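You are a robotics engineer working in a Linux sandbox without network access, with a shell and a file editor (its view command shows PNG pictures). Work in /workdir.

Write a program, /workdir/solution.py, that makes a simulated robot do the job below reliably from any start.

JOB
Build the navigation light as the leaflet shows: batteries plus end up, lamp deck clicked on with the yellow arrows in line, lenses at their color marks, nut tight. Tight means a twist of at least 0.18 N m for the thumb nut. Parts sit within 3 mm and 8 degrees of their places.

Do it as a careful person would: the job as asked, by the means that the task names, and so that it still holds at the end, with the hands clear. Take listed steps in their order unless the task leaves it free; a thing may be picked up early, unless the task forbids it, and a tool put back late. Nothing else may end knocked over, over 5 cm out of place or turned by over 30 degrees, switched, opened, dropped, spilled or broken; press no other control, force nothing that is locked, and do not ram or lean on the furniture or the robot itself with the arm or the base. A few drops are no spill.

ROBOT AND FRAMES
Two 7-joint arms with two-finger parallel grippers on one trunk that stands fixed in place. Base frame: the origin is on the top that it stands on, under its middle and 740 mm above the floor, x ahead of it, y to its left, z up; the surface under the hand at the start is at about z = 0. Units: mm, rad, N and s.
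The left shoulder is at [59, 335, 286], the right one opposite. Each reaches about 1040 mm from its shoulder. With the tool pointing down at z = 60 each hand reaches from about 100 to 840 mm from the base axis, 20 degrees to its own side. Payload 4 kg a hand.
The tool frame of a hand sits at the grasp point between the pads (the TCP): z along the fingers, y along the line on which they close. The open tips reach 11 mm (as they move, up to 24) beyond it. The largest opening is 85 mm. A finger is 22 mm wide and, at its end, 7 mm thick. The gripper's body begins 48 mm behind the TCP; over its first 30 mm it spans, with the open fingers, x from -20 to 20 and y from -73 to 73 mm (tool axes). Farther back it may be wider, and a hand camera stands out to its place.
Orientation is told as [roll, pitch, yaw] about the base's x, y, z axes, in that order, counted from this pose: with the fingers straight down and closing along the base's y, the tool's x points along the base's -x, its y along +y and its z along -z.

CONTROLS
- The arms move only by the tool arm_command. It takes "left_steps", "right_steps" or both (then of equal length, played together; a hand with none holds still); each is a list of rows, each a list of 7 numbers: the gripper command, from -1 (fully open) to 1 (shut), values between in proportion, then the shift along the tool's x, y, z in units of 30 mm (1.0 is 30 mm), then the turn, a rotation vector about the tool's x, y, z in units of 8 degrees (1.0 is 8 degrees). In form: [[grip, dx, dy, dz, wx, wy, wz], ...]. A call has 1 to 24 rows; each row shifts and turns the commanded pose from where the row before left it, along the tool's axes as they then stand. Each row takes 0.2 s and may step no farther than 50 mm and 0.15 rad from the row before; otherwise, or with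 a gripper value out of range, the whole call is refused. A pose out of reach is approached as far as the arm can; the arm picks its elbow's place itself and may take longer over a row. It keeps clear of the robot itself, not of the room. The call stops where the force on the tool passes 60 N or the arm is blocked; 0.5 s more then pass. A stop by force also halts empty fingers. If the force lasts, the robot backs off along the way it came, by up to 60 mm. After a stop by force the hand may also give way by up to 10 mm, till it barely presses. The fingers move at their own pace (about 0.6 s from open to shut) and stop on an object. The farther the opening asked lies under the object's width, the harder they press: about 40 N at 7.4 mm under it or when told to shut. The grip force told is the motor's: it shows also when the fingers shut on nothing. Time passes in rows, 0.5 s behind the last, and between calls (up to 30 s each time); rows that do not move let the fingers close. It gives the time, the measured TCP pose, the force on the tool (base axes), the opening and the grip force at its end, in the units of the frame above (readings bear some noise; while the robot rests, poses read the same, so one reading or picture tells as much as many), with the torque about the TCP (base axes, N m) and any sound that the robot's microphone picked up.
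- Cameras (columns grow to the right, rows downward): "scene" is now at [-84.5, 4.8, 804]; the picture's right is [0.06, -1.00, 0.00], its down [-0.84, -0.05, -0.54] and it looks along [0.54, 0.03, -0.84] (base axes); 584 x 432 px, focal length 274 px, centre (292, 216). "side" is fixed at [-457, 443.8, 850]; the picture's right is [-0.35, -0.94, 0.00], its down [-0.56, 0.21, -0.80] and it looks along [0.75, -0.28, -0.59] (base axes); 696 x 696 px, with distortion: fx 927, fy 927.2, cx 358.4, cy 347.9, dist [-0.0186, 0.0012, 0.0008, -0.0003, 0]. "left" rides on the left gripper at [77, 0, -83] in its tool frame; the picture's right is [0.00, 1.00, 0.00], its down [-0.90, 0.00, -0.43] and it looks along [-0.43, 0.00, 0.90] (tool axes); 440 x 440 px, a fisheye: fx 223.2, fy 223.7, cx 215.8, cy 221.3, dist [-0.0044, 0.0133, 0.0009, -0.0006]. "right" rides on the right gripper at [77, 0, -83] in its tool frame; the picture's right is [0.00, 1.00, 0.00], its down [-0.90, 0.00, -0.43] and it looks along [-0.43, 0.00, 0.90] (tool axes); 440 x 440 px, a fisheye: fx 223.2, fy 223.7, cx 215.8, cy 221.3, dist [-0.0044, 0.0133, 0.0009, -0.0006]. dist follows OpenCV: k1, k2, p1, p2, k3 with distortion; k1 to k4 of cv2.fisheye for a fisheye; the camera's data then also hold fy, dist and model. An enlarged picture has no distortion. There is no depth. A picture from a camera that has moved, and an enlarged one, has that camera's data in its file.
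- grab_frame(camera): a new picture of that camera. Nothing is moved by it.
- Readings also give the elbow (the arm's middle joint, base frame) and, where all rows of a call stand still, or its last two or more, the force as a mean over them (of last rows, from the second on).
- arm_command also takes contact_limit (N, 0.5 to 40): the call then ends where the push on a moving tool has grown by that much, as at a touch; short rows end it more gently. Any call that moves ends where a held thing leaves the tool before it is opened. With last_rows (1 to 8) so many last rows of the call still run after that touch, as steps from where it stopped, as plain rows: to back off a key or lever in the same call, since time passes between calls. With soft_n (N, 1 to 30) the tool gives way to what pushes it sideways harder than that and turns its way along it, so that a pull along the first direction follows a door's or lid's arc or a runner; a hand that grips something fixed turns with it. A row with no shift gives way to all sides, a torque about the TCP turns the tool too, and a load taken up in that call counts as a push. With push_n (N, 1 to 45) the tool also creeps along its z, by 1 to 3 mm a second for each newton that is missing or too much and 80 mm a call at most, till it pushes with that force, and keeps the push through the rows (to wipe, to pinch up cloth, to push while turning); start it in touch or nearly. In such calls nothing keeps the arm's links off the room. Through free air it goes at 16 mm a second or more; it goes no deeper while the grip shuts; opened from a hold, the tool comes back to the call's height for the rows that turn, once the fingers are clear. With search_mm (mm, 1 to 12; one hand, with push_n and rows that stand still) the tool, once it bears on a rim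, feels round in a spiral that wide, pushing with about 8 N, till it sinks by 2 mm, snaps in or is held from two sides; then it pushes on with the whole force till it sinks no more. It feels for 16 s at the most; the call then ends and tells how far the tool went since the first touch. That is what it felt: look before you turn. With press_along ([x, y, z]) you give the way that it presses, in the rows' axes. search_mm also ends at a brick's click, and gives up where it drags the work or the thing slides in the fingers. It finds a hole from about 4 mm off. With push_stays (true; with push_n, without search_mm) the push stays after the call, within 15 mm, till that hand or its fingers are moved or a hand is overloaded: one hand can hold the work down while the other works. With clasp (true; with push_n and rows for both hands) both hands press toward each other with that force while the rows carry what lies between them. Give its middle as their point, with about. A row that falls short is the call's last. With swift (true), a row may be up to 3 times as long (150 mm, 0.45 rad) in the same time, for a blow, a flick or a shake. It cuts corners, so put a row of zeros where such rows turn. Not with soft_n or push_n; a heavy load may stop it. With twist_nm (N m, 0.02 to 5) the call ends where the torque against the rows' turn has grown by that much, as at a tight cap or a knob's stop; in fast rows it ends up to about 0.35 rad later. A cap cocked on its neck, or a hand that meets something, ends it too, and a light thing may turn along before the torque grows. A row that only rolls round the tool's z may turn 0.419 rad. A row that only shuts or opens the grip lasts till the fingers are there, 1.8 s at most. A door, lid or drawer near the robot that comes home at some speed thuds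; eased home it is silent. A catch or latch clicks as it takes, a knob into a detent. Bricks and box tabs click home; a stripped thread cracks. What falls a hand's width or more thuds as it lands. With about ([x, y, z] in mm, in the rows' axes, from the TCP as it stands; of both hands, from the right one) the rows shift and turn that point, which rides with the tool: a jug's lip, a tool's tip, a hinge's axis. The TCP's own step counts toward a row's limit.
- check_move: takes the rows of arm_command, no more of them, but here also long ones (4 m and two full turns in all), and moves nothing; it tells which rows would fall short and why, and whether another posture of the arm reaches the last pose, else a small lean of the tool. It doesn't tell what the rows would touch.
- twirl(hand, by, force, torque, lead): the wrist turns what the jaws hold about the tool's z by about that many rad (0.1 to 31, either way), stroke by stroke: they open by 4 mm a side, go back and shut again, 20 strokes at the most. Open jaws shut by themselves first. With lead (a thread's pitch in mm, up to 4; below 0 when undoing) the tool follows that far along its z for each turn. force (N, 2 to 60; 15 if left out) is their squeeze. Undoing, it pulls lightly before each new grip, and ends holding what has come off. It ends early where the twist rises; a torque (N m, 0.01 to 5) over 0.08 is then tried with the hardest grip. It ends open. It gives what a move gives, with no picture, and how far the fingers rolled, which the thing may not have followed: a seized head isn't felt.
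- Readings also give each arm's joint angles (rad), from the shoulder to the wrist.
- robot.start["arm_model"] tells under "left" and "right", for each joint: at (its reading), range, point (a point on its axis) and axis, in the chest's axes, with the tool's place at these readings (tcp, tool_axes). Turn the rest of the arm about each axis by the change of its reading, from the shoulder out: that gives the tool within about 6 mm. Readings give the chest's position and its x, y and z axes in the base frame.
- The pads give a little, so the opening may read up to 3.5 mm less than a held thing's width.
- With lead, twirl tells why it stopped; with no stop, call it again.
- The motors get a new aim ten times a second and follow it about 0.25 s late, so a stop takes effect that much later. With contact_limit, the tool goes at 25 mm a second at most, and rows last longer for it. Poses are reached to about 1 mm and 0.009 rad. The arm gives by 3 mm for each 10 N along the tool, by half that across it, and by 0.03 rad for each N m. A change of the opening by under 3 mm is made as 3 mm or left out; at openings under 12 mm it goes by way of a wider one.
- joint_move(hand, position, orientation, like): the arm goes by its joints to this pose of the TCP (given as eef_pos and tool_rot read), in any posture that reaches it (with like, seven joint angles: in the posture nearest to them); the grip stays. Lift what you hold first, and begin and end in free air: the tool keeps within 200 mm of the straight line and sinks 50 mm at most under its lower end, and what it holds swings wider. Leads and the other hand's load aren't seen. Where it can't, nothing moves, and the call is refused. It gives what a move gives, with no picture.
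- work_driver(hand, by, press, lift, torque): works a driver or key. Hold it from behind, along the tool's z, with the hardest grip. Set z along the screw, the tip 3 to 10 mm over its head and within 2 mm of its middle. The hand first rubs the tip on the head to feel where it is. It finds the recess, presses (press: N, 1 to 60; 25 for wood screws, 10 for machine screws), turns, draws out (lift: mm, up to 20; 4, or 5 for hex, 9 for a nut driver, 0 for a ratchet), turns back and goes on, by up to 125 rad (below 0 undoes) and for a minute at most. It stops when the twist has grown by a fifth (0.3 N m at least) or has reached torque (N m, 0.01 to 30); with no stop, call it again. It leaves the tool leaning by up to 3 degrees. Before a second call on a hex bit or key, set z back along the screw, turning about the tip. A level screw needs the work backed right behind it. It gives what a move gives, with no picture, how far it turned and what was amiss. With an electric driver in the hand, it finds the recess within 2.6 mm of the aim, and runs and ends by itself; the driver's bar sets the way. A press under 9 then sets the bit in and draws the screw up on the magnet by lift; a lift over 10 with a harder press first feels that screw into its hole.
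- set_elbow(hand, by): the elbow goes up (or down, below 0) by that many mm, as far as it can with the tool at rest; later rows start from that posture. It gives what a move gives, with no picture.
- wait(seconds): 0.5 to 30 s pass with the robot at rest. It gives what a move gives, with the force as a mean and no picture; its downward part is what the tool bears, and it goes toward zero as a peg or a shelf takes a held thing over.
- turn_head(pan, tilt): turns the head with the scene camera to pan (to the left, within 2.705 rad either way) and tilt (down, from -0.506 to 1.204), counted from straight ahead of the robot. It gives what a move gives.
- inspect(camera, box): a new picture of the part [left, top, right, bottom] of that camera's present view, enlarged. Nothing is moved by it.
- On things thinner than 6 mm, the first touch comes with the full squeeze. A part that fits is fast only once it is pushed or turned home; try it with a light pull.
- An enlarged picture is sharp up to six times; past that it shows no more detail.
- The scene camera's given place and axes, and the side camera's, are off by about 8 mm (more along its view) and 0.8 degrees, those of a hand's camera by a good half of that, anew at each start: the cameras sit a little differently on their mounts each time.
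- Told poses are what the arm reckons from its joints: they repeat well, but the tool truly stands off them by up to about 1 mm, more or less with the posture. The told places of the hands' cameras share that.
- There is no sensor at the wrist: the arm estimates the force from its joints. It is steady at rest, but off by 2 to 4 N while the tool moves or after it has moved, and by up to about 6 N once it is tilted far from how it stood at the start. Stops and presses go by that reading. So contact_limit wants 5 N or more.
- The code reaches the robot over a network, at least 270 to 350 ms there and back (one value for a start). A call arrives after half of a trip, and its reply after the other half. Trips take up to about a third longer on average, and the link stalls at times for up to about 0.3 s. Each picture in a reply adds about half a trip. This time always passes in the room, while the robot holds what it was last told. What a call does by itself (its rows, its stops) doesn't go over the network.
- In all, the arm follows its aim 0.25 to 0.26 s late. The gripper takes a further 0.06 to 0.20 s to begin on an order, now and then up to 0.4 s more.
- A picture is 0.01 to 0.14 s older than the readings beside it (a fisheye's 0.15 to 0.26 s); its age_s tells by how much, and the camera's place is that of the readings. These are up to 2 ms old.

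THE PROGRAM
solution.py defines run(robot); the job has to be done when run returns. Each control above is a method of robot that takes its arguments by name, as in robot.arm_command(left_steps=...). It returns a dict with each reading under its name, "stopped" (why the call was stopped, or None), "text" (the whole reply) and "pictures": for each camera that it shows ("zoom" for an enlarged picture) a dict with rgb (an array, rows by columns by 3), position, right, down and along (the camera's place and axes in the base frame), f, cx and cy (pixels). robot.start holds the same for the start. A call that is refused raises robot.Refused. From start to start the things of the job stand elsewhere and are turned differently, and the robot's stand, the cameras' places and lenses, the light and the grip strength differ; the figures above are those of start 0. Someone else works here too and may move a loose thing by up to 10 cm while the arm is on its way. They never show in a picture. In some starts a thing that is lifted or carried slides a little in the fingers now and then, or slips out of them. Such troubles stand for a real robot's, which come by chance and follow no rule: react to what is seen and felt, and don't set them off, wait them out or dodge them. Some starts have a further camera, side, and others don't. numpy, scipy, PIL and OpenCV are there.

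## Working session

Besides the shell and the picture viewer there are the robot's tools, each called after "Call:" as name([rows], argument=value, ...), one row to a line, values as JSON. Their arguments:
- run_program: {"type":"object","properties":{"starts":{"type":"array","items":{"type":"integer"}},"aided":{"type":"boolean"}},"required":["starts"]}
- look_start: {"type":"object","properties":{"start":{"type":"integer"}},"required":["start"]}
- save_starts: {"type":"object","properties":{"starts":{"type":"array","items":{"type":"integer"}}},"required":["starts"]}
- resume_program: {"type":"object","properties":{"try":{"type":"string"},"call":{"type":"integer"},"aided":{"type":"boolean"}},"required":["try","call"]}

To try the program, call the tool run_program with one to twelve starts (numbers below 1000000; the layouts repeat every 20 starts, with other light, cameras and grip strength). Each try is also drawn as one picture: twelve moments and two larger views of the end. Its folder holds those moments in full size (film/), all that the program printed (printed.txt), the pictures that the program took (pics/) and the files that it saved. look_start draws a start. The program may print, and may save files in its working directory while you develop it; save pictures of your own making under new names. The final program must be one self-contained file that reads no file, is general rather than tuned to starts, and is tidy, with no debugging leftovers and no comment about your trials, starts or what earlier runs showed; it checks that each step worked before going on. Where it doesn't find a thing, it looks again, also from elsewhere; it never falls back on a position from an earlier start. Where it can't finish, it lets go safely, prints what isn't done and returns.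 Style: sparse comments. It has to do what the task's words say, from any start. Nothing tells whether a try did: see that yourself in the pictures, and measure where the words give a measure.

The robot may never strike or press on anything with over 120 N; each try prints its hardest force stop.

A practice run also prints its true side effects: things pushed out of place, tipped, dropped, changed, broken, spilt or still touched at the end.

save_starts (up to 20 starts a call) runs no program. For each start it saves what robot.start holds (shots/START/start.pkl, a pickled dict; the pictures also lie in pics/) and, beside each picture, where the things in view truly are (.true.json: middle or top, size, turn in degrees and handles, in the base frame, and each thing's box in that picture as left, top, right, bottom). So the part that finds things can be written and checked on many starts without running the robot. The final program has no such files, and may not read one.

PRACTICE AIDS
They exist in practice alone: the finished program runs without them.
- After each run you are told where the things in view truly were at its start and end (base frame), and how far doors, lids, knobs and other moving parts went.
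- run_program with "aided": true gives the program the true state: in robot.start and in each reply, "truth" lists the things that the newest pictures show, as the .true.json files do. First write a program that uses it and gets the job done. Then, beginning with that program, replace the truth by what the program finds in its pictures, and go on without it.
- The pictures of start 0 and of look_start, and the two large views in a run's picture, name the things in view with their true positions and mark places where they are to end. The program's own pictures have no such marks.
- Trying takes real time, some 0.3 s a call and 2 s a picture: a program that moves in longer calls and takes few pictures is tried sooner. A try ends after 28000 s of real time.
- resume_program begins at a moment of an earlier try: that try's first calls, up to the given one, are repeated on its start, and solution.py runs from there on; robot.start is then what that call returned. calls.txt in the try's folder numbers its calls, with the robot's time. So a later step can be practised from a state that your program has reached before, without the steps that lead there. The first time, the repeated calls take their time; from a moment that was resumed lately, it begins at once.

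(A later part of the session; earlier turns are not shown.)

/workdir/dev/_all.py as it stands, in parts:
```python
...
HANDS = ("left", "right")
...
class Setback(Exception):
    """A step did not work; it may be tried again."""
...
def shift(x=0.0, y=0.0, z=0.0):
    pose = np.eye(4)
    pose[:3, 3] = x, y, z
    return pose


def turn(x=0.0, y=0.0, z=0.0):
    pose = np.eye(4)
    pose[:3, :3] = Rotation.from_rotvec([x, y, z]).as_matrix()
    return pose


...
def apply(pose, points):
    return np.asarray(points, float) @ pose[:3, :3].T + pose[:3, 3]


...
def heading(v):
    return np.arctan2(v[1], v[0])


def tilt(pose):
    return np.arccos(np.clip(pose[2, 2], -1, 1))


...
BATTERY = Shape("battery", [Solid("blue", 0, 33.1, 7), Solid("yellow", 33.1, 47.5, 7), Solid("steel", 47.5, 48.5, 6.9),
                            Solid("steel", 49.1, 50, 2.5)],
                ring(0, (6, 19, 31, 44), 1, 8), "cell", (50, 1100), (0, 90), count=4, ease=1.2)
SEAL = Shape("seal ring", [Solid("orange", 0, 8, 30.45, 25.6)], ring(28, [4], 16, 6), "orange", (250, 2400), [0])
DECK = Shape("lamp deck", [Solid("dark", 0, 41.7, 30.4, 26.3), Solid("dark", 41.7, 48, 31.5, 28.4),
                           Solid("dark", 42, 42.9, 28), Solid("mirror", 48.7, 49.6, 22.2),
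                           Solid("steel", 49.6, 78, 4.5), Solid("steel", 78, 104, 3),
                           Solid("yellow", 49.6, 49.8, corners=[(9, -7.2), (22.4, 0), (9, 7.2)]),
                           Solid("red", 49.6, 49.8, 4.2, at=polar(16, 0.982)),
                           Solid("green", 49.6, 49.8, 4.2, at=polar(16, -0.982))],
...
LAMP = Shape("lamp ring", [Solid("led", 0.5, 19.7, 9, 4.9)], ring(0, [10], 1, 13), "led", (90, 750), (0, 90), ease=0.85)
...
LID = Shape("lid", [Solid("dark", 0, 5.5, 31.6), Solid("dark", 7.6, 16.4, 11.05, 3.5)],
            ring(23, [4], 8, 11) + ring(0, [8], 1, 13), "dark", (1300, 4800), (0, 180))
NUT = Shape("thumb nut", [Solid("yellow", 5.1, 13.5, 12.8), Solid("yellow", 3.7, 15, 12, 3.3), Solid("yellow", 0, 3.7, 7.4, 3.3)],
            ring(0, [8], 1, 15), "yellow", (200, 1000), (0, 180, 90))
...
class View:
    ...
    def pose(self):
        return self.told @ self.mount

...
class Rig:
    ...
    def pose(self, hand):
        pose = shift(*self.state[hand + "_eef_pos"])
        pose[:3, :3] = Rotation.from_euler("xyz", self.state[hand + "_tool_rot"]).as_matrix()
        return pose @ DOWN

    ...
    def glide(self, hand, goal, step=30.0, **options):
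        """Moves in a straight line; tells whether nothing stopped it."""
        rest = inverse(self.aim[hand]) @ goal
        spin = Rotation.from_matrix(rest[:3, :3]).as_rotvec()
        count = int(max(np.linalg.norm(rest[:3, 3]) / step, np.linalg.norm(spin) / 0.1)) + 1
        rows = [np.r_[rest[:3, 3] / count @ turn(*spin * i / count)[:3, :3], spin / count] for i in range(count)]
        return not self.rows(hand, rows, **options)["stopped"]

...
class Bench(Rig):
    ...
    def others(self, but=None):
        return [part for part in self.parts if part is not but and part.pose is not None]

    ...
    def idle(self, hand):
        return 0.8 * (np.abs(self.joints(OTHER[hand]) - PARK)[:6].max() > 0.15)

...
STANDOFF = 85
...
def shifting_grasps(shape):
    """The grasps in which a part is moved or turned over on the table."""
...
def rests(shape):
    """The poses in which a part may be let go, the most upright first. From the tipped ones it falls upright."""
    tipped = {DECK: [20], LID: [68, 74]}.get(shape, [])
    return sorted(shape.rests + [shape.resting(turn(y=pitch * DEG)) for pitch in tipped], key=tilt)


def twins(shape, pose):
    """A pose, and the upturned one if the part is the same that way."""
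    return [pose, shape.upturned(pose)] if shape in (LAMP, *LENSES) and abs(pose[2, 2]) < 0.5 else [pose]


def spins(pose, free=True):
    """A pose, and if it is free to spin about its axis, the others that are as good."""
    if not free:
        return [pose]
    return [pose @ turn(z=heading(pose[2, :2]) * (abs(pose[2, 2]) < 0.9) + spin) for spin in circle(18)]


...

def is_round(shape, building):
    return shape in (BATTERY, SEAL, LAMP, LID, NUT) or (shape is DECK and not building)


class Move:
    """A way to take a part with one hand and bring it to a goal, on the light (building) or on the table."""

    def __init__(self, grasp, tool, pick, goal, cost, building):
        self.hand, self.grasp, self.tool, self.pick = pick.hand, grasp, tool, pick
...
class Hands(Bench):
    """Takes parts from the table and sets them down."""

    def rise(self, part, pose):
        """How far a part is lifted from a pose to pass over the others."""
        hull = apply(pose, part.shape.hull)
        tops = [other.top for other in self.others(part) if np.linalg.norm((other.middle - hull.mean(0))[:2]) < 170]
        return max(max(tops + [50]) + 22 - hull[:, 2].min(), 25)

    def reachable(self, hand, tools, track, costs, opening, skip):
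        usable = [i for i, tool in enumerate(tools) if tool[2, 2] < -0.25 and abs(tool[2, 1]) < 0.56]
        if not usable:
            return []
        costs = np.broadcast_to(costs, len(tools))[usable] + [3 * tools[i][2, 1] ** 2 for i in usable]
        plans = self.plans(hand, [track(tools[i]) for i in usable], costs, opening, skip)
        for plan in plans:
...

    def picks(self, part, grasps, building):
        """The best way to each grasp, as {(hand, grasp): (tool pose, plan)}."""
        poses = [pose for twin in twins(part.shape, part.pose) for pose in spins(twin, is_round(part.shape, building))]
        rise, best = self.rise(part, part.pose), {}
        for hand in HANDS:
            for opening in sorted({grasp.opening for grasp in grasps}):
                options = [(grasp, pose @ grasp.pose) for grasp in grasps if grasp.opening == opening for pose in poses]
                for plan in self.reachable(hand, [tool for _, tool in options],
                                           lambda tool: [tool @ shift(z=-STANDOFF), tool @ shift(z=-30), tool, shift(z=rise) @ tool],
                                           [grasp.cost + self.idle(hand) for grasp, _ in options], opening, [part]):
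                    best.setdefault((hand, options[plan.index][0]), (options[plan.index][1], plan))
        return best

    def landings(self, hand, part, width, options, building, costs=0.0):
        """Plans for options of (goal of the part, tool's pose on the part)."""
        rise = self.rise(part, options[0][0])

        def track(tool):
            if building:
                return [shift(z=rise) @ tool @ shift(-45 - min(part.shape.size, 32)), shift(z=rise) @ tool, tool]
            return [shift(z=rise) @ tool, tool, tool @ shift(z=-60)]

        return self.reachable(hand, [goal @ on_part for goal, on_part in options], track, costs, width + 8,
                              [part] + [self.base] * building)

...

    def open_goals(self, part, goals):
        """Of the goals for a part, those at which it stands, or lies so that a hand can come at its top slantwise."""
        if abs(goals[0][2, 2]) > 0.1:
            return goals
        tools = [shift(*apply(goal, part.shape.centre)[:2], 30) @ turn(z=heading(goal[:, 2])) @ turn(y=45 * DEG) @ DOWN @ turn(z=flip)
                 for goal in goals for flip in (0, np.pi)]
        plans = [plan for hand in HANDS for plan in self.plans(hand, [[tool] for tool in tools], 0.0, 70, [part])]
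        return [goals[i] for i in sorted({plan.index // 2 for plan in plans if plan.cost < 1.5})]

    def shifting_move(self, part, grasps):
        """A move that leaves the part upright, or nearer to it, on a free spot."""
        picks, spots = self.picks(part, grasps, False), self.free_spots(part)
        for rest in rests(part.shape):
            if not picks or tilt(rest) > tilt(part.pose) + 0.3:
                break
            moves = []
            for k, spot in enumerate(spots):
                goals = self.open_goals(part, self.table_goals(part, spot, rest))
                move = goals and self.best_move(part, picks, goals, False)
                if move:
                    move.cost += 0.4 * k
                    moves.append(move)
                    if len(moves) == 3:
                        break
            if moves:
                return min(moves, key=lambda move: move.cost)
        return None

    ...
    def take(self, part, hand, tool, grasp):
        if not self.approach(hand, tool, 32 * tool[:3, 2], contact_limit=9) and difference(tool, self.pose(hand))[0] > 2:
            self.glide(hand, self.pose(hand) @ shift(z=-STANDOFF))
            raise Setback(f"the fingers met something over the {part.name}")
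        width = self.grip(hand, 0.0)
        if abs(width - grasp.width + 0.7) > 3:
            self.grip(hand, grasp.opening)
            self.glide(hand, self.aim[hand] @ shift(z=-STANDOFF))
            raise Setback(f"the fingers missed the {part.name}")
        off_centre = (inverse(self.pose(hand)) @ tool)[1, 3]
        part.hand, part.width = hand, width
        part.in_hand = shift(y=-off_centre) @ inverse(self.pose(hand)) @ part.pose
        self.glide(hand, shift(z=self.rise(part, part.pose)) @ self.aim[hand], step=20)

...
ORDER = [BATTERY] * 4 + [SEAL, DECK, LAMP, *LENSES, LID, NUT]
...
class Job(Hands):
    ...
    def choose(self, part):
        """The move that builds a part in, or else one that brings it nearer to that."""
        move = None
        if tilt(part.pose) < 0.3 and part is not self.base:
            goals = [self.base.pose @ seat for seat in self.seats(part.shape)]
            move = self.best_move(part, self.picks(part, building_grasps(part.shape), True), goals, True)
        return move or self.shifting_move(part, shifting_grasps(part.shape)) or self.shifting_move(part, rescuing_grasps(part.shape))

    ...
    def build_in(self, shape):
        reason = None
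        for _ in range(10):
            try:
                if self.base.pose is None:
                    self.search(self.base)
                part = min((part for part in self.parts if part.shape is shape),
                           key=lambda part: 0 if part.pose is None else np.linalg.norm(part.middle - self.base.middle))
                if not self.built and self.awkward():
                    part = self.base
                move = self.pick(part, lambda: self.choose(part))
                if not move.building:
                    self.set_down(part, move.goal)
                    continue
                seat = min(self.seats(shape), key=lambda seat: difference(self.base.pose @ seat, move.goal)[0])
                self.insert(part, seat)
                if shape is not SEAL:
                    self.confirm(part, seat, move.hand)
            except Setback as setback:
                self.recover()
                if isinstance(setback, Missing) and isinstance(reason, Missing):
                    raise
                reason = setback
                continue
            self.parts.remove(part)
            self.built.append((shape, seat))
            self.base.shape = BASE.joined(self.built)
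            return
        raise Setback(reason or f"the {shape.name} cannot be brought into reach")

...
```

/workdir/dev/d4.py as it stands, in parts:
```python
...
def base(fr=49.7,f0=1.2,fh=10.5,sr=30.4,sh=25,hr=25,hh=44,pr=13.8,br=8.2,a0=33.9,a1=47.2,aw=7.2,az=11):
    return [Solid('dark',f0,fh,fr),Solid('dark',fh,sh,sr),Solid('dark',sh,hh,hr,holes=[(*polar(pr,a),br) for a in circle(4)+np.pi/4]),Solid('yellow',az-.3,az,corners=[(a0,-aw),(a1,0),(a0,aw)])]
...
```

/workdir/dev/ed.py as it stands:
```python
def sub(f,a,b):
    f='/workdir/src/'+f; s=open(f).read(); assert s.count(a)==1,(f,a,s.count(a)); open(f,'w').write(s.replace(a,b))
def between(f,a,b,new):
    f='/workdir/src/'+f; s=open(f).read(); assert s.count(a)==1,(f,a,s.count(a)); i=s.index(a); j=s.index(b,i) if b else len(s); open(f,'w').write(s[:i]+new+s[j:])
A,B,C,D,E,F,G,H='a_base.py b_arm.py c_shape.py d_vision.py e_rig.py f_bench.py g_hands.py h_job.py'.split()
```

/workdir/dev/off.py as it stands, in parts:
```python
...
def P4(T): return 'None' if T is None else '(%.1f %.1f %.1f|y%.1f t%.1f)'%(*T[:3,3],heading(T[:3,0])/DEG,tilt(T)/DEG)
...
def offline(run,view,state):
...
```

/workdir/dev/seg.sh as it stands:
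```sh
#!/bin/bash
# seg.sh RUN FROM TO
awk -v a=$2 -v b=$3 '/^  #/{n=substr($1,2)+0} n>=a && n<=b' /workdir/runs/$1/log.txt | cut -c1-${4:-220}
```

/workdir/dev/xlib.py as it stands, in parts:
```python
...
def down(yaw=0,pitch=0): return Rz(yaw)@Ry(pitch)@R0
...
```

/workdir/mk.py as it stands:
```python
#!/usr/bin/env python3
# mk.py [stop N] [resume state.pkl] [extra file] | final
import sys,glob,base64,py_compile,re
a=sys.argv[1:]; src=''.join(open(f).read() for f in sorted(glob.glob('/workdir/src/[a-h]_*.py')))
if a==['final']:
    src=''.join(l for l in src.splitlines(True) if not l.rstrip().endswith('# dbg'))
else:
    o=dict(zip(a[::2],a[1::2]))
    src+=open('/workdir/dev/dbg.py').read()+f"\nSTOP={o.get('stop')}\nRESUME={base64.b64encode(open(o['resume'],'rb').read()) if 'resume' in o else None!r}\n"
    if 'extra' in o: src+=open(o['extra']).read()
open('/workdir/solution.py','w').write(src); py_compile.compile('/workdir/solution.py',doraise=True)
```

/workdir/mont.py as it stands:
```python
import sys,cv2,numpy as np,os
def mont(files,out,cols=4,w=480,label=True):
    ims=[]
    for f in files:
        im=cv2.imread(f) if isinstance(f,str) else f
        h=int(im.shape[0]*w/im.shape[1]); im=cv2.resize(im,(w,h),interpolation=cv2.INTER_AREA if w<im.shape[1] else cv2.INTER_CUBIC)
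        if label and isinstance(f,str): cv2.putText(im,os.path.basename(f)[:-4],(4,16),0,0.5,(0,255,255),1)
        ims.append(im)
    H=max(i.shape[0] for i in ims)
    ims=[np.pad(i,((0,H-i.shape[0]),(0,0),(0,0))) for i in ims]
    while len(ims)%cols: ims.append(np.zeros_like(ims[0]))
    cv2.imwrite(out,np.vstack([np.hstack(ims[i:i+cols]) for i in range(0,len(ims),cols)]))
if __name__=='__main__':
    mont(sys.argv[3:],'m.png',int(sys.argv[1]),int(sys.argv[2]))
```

```bash
cd /workdir; dev/seg.sh 042_start100 119 160 200
```

```text
  #119 [191.3] arm_c l  p[748.8, -28.6, 54.7] r[0.003, 0.314, 2.794] F[0.5, 0.3, 0.8] Tz0.07 w14.0/51.0  
  #120 [192.9] arm_c l  p[749.4, -28.0, 126.7] r[0.003, 0.314, 2.794] F[0.6, 1.3, -1.2] Tz0.03 w13.7/50.4  
  #121 [196.2] joint l  p[508.8, -68.5, 141.6] r[-0.021, 0.3, 3.03] F[-0.2, -1.4, -0.2] Tz-0.24 w0.0/37.9 STOP:stopped (left hand): the held thing left the tool; the commanded pose is now the measured
SETBACK the battery slipped out of the hand
search battery [585.53 -30.43  97.  ]
  #122 [199.6] joint l  p[608.3, 8.9, 250.4] r[-0.002, 0.002, -2.091] F[0.0, -0.9, -0.5] Tz-0.21 w0.0/37.4  
   seen battery 0.58 (518.6 -70.7 6.9|y4.6 t90.0) was None
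   measure battery 0.81 (518.3 -71.0 6.9|y-1.9 t90.0) was (518.6 -70.7 6.9|y4.6 t90.0) 
pick battery left False cost 4.53 tool (493.3 -70.0 23.2|y-92.4 t0.0) goal (361.7 -12.5 6.9|y150.0 t90.0)
  #125 [207.1] joint l  p[493.7, -69.8, 108.3] r[0.004, 0.002, -1.616] F[0.7, -0.6, 1.3] Tz-0.05 w0.0/37.0  
  #126 [208.7] arm_c l  p[493.7, -69.7, 108.0] r[0.002, 0.002, -1.613] F[0.5, -1.0, 1.5] Tz-0.01 w68.4/0.0  
   measure battery 0.99 (519.1 -71.7 6.9|y-2.4 t90.0) was (518.3 -71.0 6.9|y-1.9 t90.0) 
  #128 [210.7] arm_c l  p[493.6, -70.6, 54.8] r[-0.007, 0.002, -1.613] F[0.3, -0.2, 1.9] Tz0.02 w68.0/0.0  
  #129 [213.3] arm_c l {'contact_limit': 9} p[494.4, -71.3, 29.1] r[0.0, 0.0, -1.61] F[0.5, -1.3, 1.9] Tz-0.14 w68.0/0.0 STOP:stopped in row 7 (left hand): the force on the tool changed by as much as 
  #130 [214.7] arm_c l  p[493.8, -70.6, 113.0] r[-0.002, -0.002, -1.611] F[0.0, 1.1, -1.3] Tz-0.12 w68.0/0.0  
SETBACK the fingers met something over the battery
pick battery left False cost 4.54 tool (494.1 -70.5 23.2|y-92.7 t0.0) goal (365.0 -0.0 6.9|y180.0 t90.0)
  #131 [218.8] arm_c l  p[494.1, -69.4, 107.0] r[-0.003, 0.0, -1.62] F[-0.5, 0.6, 0.9] Tz-0.02 w68.0/0.0  
   measure battery 0.97 (518.9 -71.8 6.9|y-2.5 t90.0) was (519.1 -71.7 6.9|y-2.4 t90.0) 
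  #133 [220.7] arm_c l  p[493.4, -70.4, 54.3] r[-0.003, 0.0, -1.62] F[0.2, -0.6, -0.1] Tz0.06 w68.4/0.1  
  #134 [223.1] arm_c l {'contact_limit': 9} p[494.3, -70.2, 28.8] r[0.002, -0.002, -1.618] F[1.9, 0.5, 2.2] Tz0.07 w68.0/0.1 STOP:stopped in row 7 (left hand): the force on the tool changed by as much
  #135 [224.5] arm_c l  p[493.9, -69.3, 114.1] r[0.002, -0.002, -1.618] F[0.3, -1.3, -0.7] Tz-0.01 w68.0/0.0  
SETBACK the fingers met something over the battery
pick battery left False cost 4.46 tool (493.9 -70.6 23.2|y-92.7 t0.0) goal (365.0 -0.0 6.9|y180.0 t90.0)
  #136 [228.7] arm_c l  p[494.3, -70.4, 107.7] r[-0.009, -0.002, -1.618] F[-0.7, 0.0, 0.3] Tz-0.02 w68.4/0.1  
   measure battery 0.97 (519.0 -71.8 6.9|y-2.6 t90.0) was (518.9 -71.8 6.9|y-2.7 t90.0) 
  #138 [230.7] arm_c l  p[493.5, -70.9, 55.2] r[-0.007, -0.003, -1.618] F[-0.2, -0.4, 1.6] Tz-0.12 w68.4/0.1  
  #139 [232.9] arm_c l {'contact_limit': 9} p[496.4, -70.9, 28.2] r[0.005, -0.003, -1.616] F[0.6, 2.0, 8.7] Tz-0.17 w68.8/2.4  
  #140 [234.8] arm_c l  p[499.8, -71.8, 32.6] r[0.021, -0.005, -1.616] F[3.0, 1.7, 13.5] Tz-0.18 w49.0/50.1  
  #141 [236.4] arm_c l  p[495.8, -71.1, 94.4] r[-0.003, 0.0, -1.62] F[-0.6, -1.6, 0.8] Tz-0.13 w49.0/49.9  
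  #142 [238.7] joint l  p[339.4, -9.5, 116.0] r[0.021, 0.342, -1.569] F[-0.2, -2.0, 1.3] Tz-0.16 w49.0/49.6  
   grip battery q0.86 [-0.1 -0.3 -0.0|0.0 0.0 -0.1] 
   grip battery q0.95 [-0.6 -0.4 0.8|-0.0 -0.5 -0.4] 
  #144 [240.9] arm_c l  p[340.2, -9.8, 44.7] r[0.019, 0.344, -1.578] F[-0.2, 0.8, -0.2] Tz-0.18 w49.0/49.7  
  #145 [243.0] arm_c l {'contact_limit': 6} p[340.5, -9.4, 30.4] r[0.019, 0.344, -1.578] F[-1.5, 1.4, 2.9] Tz-0.12 w49.0/49.8 STOP:stopped in row 5 (left hand): the force on the tool changed by as muc
  #146 [244.2] arm_c l  p[340.5, -9.4, 30.4] r[0.019, 0.344, -1.578] F[-1.6, 1.5, 2.6] Tz-0.11 w63.4/0.0  
  #147 [245.8] arm_c l  p[339.1, -30.4, 87.1] r[0.021, 0.342, -1.578] F[1.1, 0.2, -0.1] Tz-0.12 w63.4/0.0  
pick battery left False cost 3.86 tool (312.1 -0.0 23.5|y-0.0 t45.0) goal (340.0 0.0 0.0|y0.0 t0.0)
  #148 [255.7] joint l  p[251.9, 0.0, 83.4] r[-0.002, -0.787, 0.005] F[0.3, -1.0, 0.8] Tz-0.05 w63.4/0.0  
  #149 [257.0] arm_c l  p[251.9, 0.1, 83.4] r[-0.002, -0.787, -0.004] F[0.0, -1.4, 0.7] Tz0.02 w32.4/0.1  
   measure battery 0.37 (369.7 -2.1 6.9|y90.3 t90.0) was (365.0 -0.0 6.9|y90.0 t90.0) 
search battery [340.     0.     6.94]
  #151 [262.8] joint l  p[301.3, -22.7, 250.1] r[0.0, -0.005, 0.529] F[0.2, 0.2, 0.8] Tz0.07 w32.4/0.0  
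  #153 [273.1] joint l  p[378.8, 22.6, 249.6] r[0.0, -0.002, -2.616] F[-0.3, -0.1, 0.8] Tz-0.17 w32.4/0.1  
   seen battery 0.60 (364.9 -0.8 6.9|y-1.0 t90.0) was None
   measure battery 0.84 (364.8 -0.7 6.9|y-0.2 t90.0) was (364.9 -0.8 6.9|y-1.0 t90.0) 
pick battery left False cost 3.70 tool (311.9 -0.3 23.5|y-0.3 t45.0) goal (340.0 0.0 0.0|y0.0 t0.0)
  #156 [280.2] joint l  p[252.1, 0.2, 83.9] r[-0.001, -0.785, -0.007] F[1.4, 0.2, -0.4] Tz-0.14 w32.4/0.1  
  #157 [281.2] arm_c l  p[252.1, 0.0, 83.9] r[-0.002, -0.786, -0.005] F[1.3, 0.1, -0.4] Tz-0.14 w32.4/0.2  
   measure battery 0.36 (368.6 -2.0 6.9|y-179.4 t90.0) was (364.8 -0.7 6.9|y-0.2 t90.0) 
  #159 [283.3] arm_c l  p[288.8, 0.3, 45.4] r[0.002, -0.787, -0.005] F[0.4, -1.8, 1.0] Tz0.25 w32.4/0.0  
  #160 [285.5] arm_c l {'contact_limit': 9} p[311.8, -1.0, 24.6] r[-0.002, -0.787, -0.005] F[-2.2, -1.0, 4.3] Tz0.2 w32.4/0.2  
```

```bash
cd /workdir; grep -m1 leaflet runs/042_start100/log.txt; ls runs/042_start100 | grep -E '^o1[2-5]'; python mont.py 4 420 runs/042_start100/o12[3-7]*.jpg runs/042_start100/o13[27]*.jpg runs/042_start100/o15[08]*.jpg
```

```text
leaflet (471.4 -215.3 0.0|y87.7 t0.0)
o123_left_stock.jpg
o124_left_measure.jpg
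o127_left_measure.jpg
o132_left_measure.jpg
o137_left_measure.jpg
o143_left_grip.jpg
o150_left_measure.jpg
o152_left_stock.jpg
o154_left_stock.jpg
o155_left_measure.jpg
o158_left_measure.jpg
```

View /workdir/m.png

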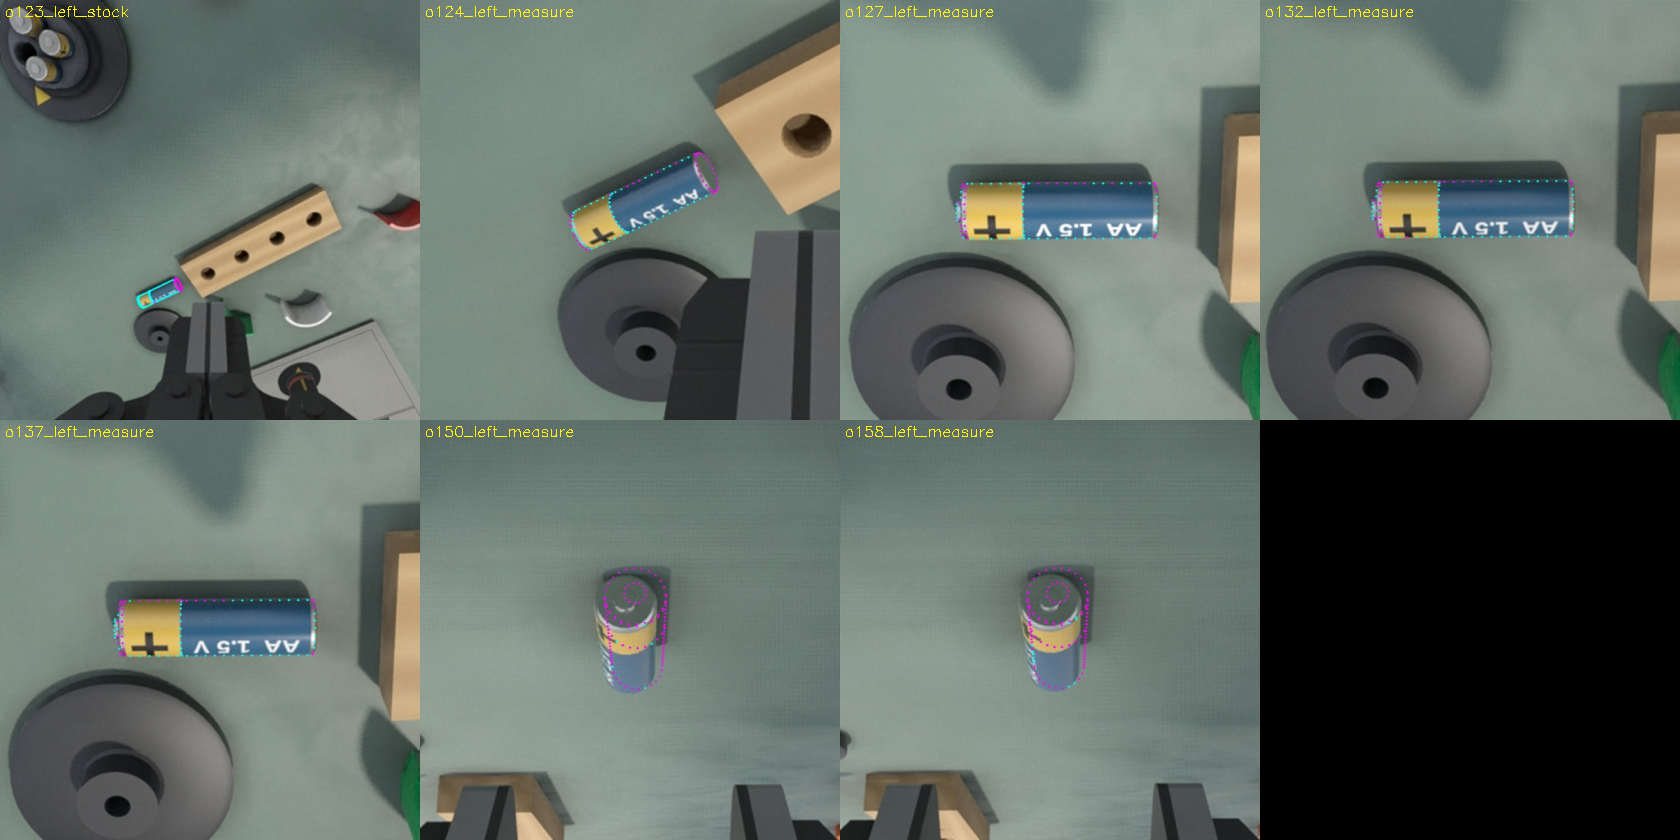

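```bash
cd /workdir/dev; python - <<'X'
from ed import *
sub(G,'''def is_round(shape, building):
    return shape in (BATTERY, SEAL, LAMP, LID, NUT) or (shape is DECK and not building)
''','''def is_round(shape, building):
    return shape in (BATTERY, SEAL, LAMP, LID, NUT) or (shape is DECK and not building)


def alike(shape, pose, building):
    """The poses that are all the same to a grasp."""
    return [spun for twin in twins(shape, pose) for spun in spins(twin, is_round(shape, building))]
''')
sub(G,'''    """Takes parts from the table and sets them down."""

''','''    """Takes parts from the table and sets them down."""

    def __init__(self, robot):
        super().__init__(robot)
        self.blocked = []

''')
between(G,'    def picks(self','    def landings(','''    def fetches(self, hand, part, tools, costs, opening):
        """Plans for taking a part with the tool at these poses. Those that were found blocked come last."""
        rise = self.rise(part, part.pose)
        costs = costs + np.array([3 * sum(np.abs((tool - other) * (1, 1, 1, 0.03)).max() < 0.3 for other in self.blocked)
                                  for tool in tools])
        return self.reachable(hand, tools, lambda tool: [tool @ shift(z=-STANDOFF), tool @ shift(z=-30), tool, shift(z=rise) @ tool],
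                              costs, opening, [part])

    def picks(self, part, grasps, building):
        """The best way to each grasp, as {(hand, grasp): (tool pose, plan)}."""
        poses, best = alike(part.shape, part.pose, building), {}
        for hand in HANDS:
            for opening in sorted({grasp.opening for grasp in grasps}):
                options = [(grasp, pose @ grasp.pose) for grasp in grasps if grasp.opening == opening for pose in poses]
                costs = [grasp.cost + self.idle(hand) for grasp, _ in options]
                for plan in self.fetches(hand, part, [tool for _, tool in options], costs, opening):
                    best.setdefault((hand, options[plan.index][0]), (options[plan.index][1], plan))
        return best

''')
between(G,'    def open_goals(','    def shifting_move(','''    def open_goals(self, part, goals):
        """Of the goals for a part, those at which it stands, or lies so that a hand can stand it up."""
        if abs(goals[0][2, 2]) > 0.1:
            return goals
        grasps = [grasp for grasp in shifting_grasps(part.shape) if grasp.pose[2, 2] < -0.25]
        options = [(i, pose @ grasp.pose) for i, goal in enumerate(goals) for pose in alike(part.shape, goal, False) for grasp in grasps]
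        opening = max(grasp.opening for grasp in grasps)
        plans = [plan for hand in HANDS for plan in self.fetches(hand, part, [tool for _, tool in options], 0.0, opening)]
        limit = min([plan.cost for plan in plans], default=0) + 0.8
        return [goals[i] for i in sorted({options[plan.index][0] for plan in plans if plan.cost < limit})]

''')
sub(G,'''            self.glide(hand, self.pose(hand) @ shift(z=-STANDOFF))
            raise Setback(f"the fingers met''','''            self.blocked += [tool, tool @ turn(z=np.pi)]
            self.glide(hand, self.pose(hand) @ shift(z=-STANDOFF))
            raise Setback(f"the fingers met''')
sub(H,'for _ in range(10):\n            try:','for _ in range(18):\n            try:')
X
cat > q2.py <<'X'
from off import *
rng=np.random.default_rng(0)
job=offline('042_start102',164,115)
def chain(part,n=5):
    out=[]
    for k in range(n):
        t=time.time(); m=job.choose(part)
        if m is None: out.append('NONE'); break
        out.append(f'{m.hand[0]} {P4(m.goal)} c{m.cost:.1f} {time.time()-t:.0f}s')
        if m.building: out.append('OK'); break
        goal=m.goal
        if not any(abs(tilt(goal) - tilt(rest)) < 0.1 for rest in part.shape.rests):
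            foot = min(apply(goal, part.shape.hull), key=lambda point: point[2])
            goal = shift(*foot[:2]) @ turn(z=heading(goal[:2, 2])) @ shift(-31)
        part.pose=goal
    return out
part=next(p for p in job.parts if p.shape is BATTERY)
print(chain(part))
X
python q2.py
```

```text
['r (342.5 -53.3 6.9|y-60.0 t90.0) c4.0 1s', 'r (400.0 -135.0 0.0|y0.0 t0.0) c2.7 0s', 'r (270.8 113.2 18.0|y-174.4 t0.0) c0.4 0s', 'OK']
```

```bash
cd /workdir/dev; cat > q3.py <<'X'
from off import *
import os,re
rng=np.random.default_rng(int(sys.argv[1]))
def chain(job,part,n=6):
    out=[]
    for k in range(n):
        t=time.time(); m=job.choose(part)
        if m is None: out.append('NONE'); break
        out.append(f'{m.hand[0]}{P4(m.goal)}c{m.cost:.1f}'+(f' {time.time()-t:.0f}s' if time.time()-t>5 else ''))
        if m.building: out[-1]='OK'; break
        goal=m.goal
        if not any(abs(tilt(goal) - tilt(rest)) < 0.1 for rest in part.shape.rests):
            foot = min(apply(goal, part.shape.hull), key=lambda point: point[2])
            goal = shift(*foot[:2]) @ turn(z=heading(goal[:2, 2])) @ shift(-31)
        part.pose=shift(*rng.normal(0,2,2))@goal
    return out
runs=sorted(os.path.basename(r) for r in glob.glob('/workdir/runs/042_*') if '102' not in r)
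t0=time.time()
while time.time()-t0<500:
    run=rng.choice(runs); states=sorted(int(f[-7:-4]) for f in glob.glob(f'/workdir/runs/{run}/state_*.pkl'))[:12]
    k=rng.integers(len(states)); views=sorted(int(os.path.basename(f)[1:4]) for f in glob.glob(f'/workdir/runs/{run}/v*.pkl'))
    job=offline(run,min(v for v in views if v>states[k]),states[k]); shape=ORDER[k]
    part=min((p for p in job.parts if p.shape is shape),key=lambda p:np.linalg.norm(p.middle-job.base.middle))
    start=part.middle
    for _ in range(100):
        at=start+(job.base.middle-start)*rng.uniform(0,1)+rng.normal(0,30,3)
        pose=shift(*at[:2])@turn(z=rng.uniform(0,7))@shape.rests[rng.integers(len(shape.rests)) if len(shape.rests)==1 else rng.integers(1,len(shape.rests))]
        hull=apply(pose,shape.hull)
        balls=np.vstack([o.balls for o in job.others(part)])
        gap=(np.linalg.norm(hull[:,None]-balls[:,:3],axis=2)-balls[:,3]).min()
        if gap>-2 and job.room.gap(hull[None],np.zeros(len(hull)))[0]>5 and np.hypot(*at[:2])>90: break
    part.pose=pose
    print(run[9:],k,shape.name,P4(pose),f'gap{gap:.0f}',*chain(job,part),flush=True)
X
(python q3.py 1 > q3a.txt & python q3.py 2 > q3b.txt; wait); cat q3a.txt q3b.txt | wc -l;  cat q3a.txt q3b.txt | grep -v 'OK$' | cut -c1-260; cat q3a.txt q3b.txt | awk '{n=gsub(/\)c/,""); c[n]++} END{for(k in c) print k,c[k]}'
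```

```text
730
104 6 lamp ring (283.7 49.4 9.0|y-109.9 t90.0) gap1 NONE
103 1 battery (164.5 130.2 6.9|y6.3 t90.0) gap-0 NONE
111 1 battery (308.9 -4.8 6.9|y9.5 t90.0) gap-0 NONE
104 0 battery (385.5 20.5 6.9|y149.0 t90.0) gap2 NONE
107 1 battery (301.4 22.0 6.9|y-116.3 t90.0) gap3 NONE
106 1 battery (291.6 -92.2 6.9|y-7.3 t90.0) gap-0 NONE
108 8 green lens (320.1 -181.2 27.6|y13.2 t90.0) gap-2 NONE
107 1 battery (263.7 105.6 6.9|y-87.1 t90.0) gap0 NONE
107 3 battery (401.0 182.1 6.9|y-73.4 t90.0) gap1 NONE
105 7 white lens (165.4 -59.2 27.6|y59.3 t90.0) gap-2 NONE
108 7 white lens (324.3 -182.0 27.6|y-173.3 t90.0) gap-1 NONE
104 9 red lens (354.1 61.7 27.6|y43.2 t90.0) gap-1 NONE
100 7 white lens (553.3 144.6 27.6|y76.5 t90.0) gap-1 NONE
109 6 lamp ring (449.8 69.9 9.0|y-131.5 t90.0) gap4 NONE
104 2 battery (269.2 282.4 6.9|y-61.5 t90.0) gap2 NONE
101 1 battery (276.8 -87.2 6.9|y25.5 t90.0) gap1 NONE
105 7 white lens (211.5 -86.2 -11.0|y-100.4 t90.0) gap-2 NONE
101 1 battery (437.5 -221.8 6.9|y-149.3 t90.0) gap-1 NONE
106 6 lamp ring (59.3 -292.8 9.0|y50.5 t90.0) gap168 NONE
103 8 green lens (167.2 120.0 27.6|y28.9 t90.0) gap-1 NONE
104 2 battery (376.2 16.7 6.9|y152.8 t90.0) gap-0 NONE
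105 6 lamp ring (231.1 -91.1 9.0|y-170.1 t90.0) gap3 NONE
0 87
1 356
2 286
3 1
```

```bash
cd /workdir; ./mk.py
```

```text
(no output)
```

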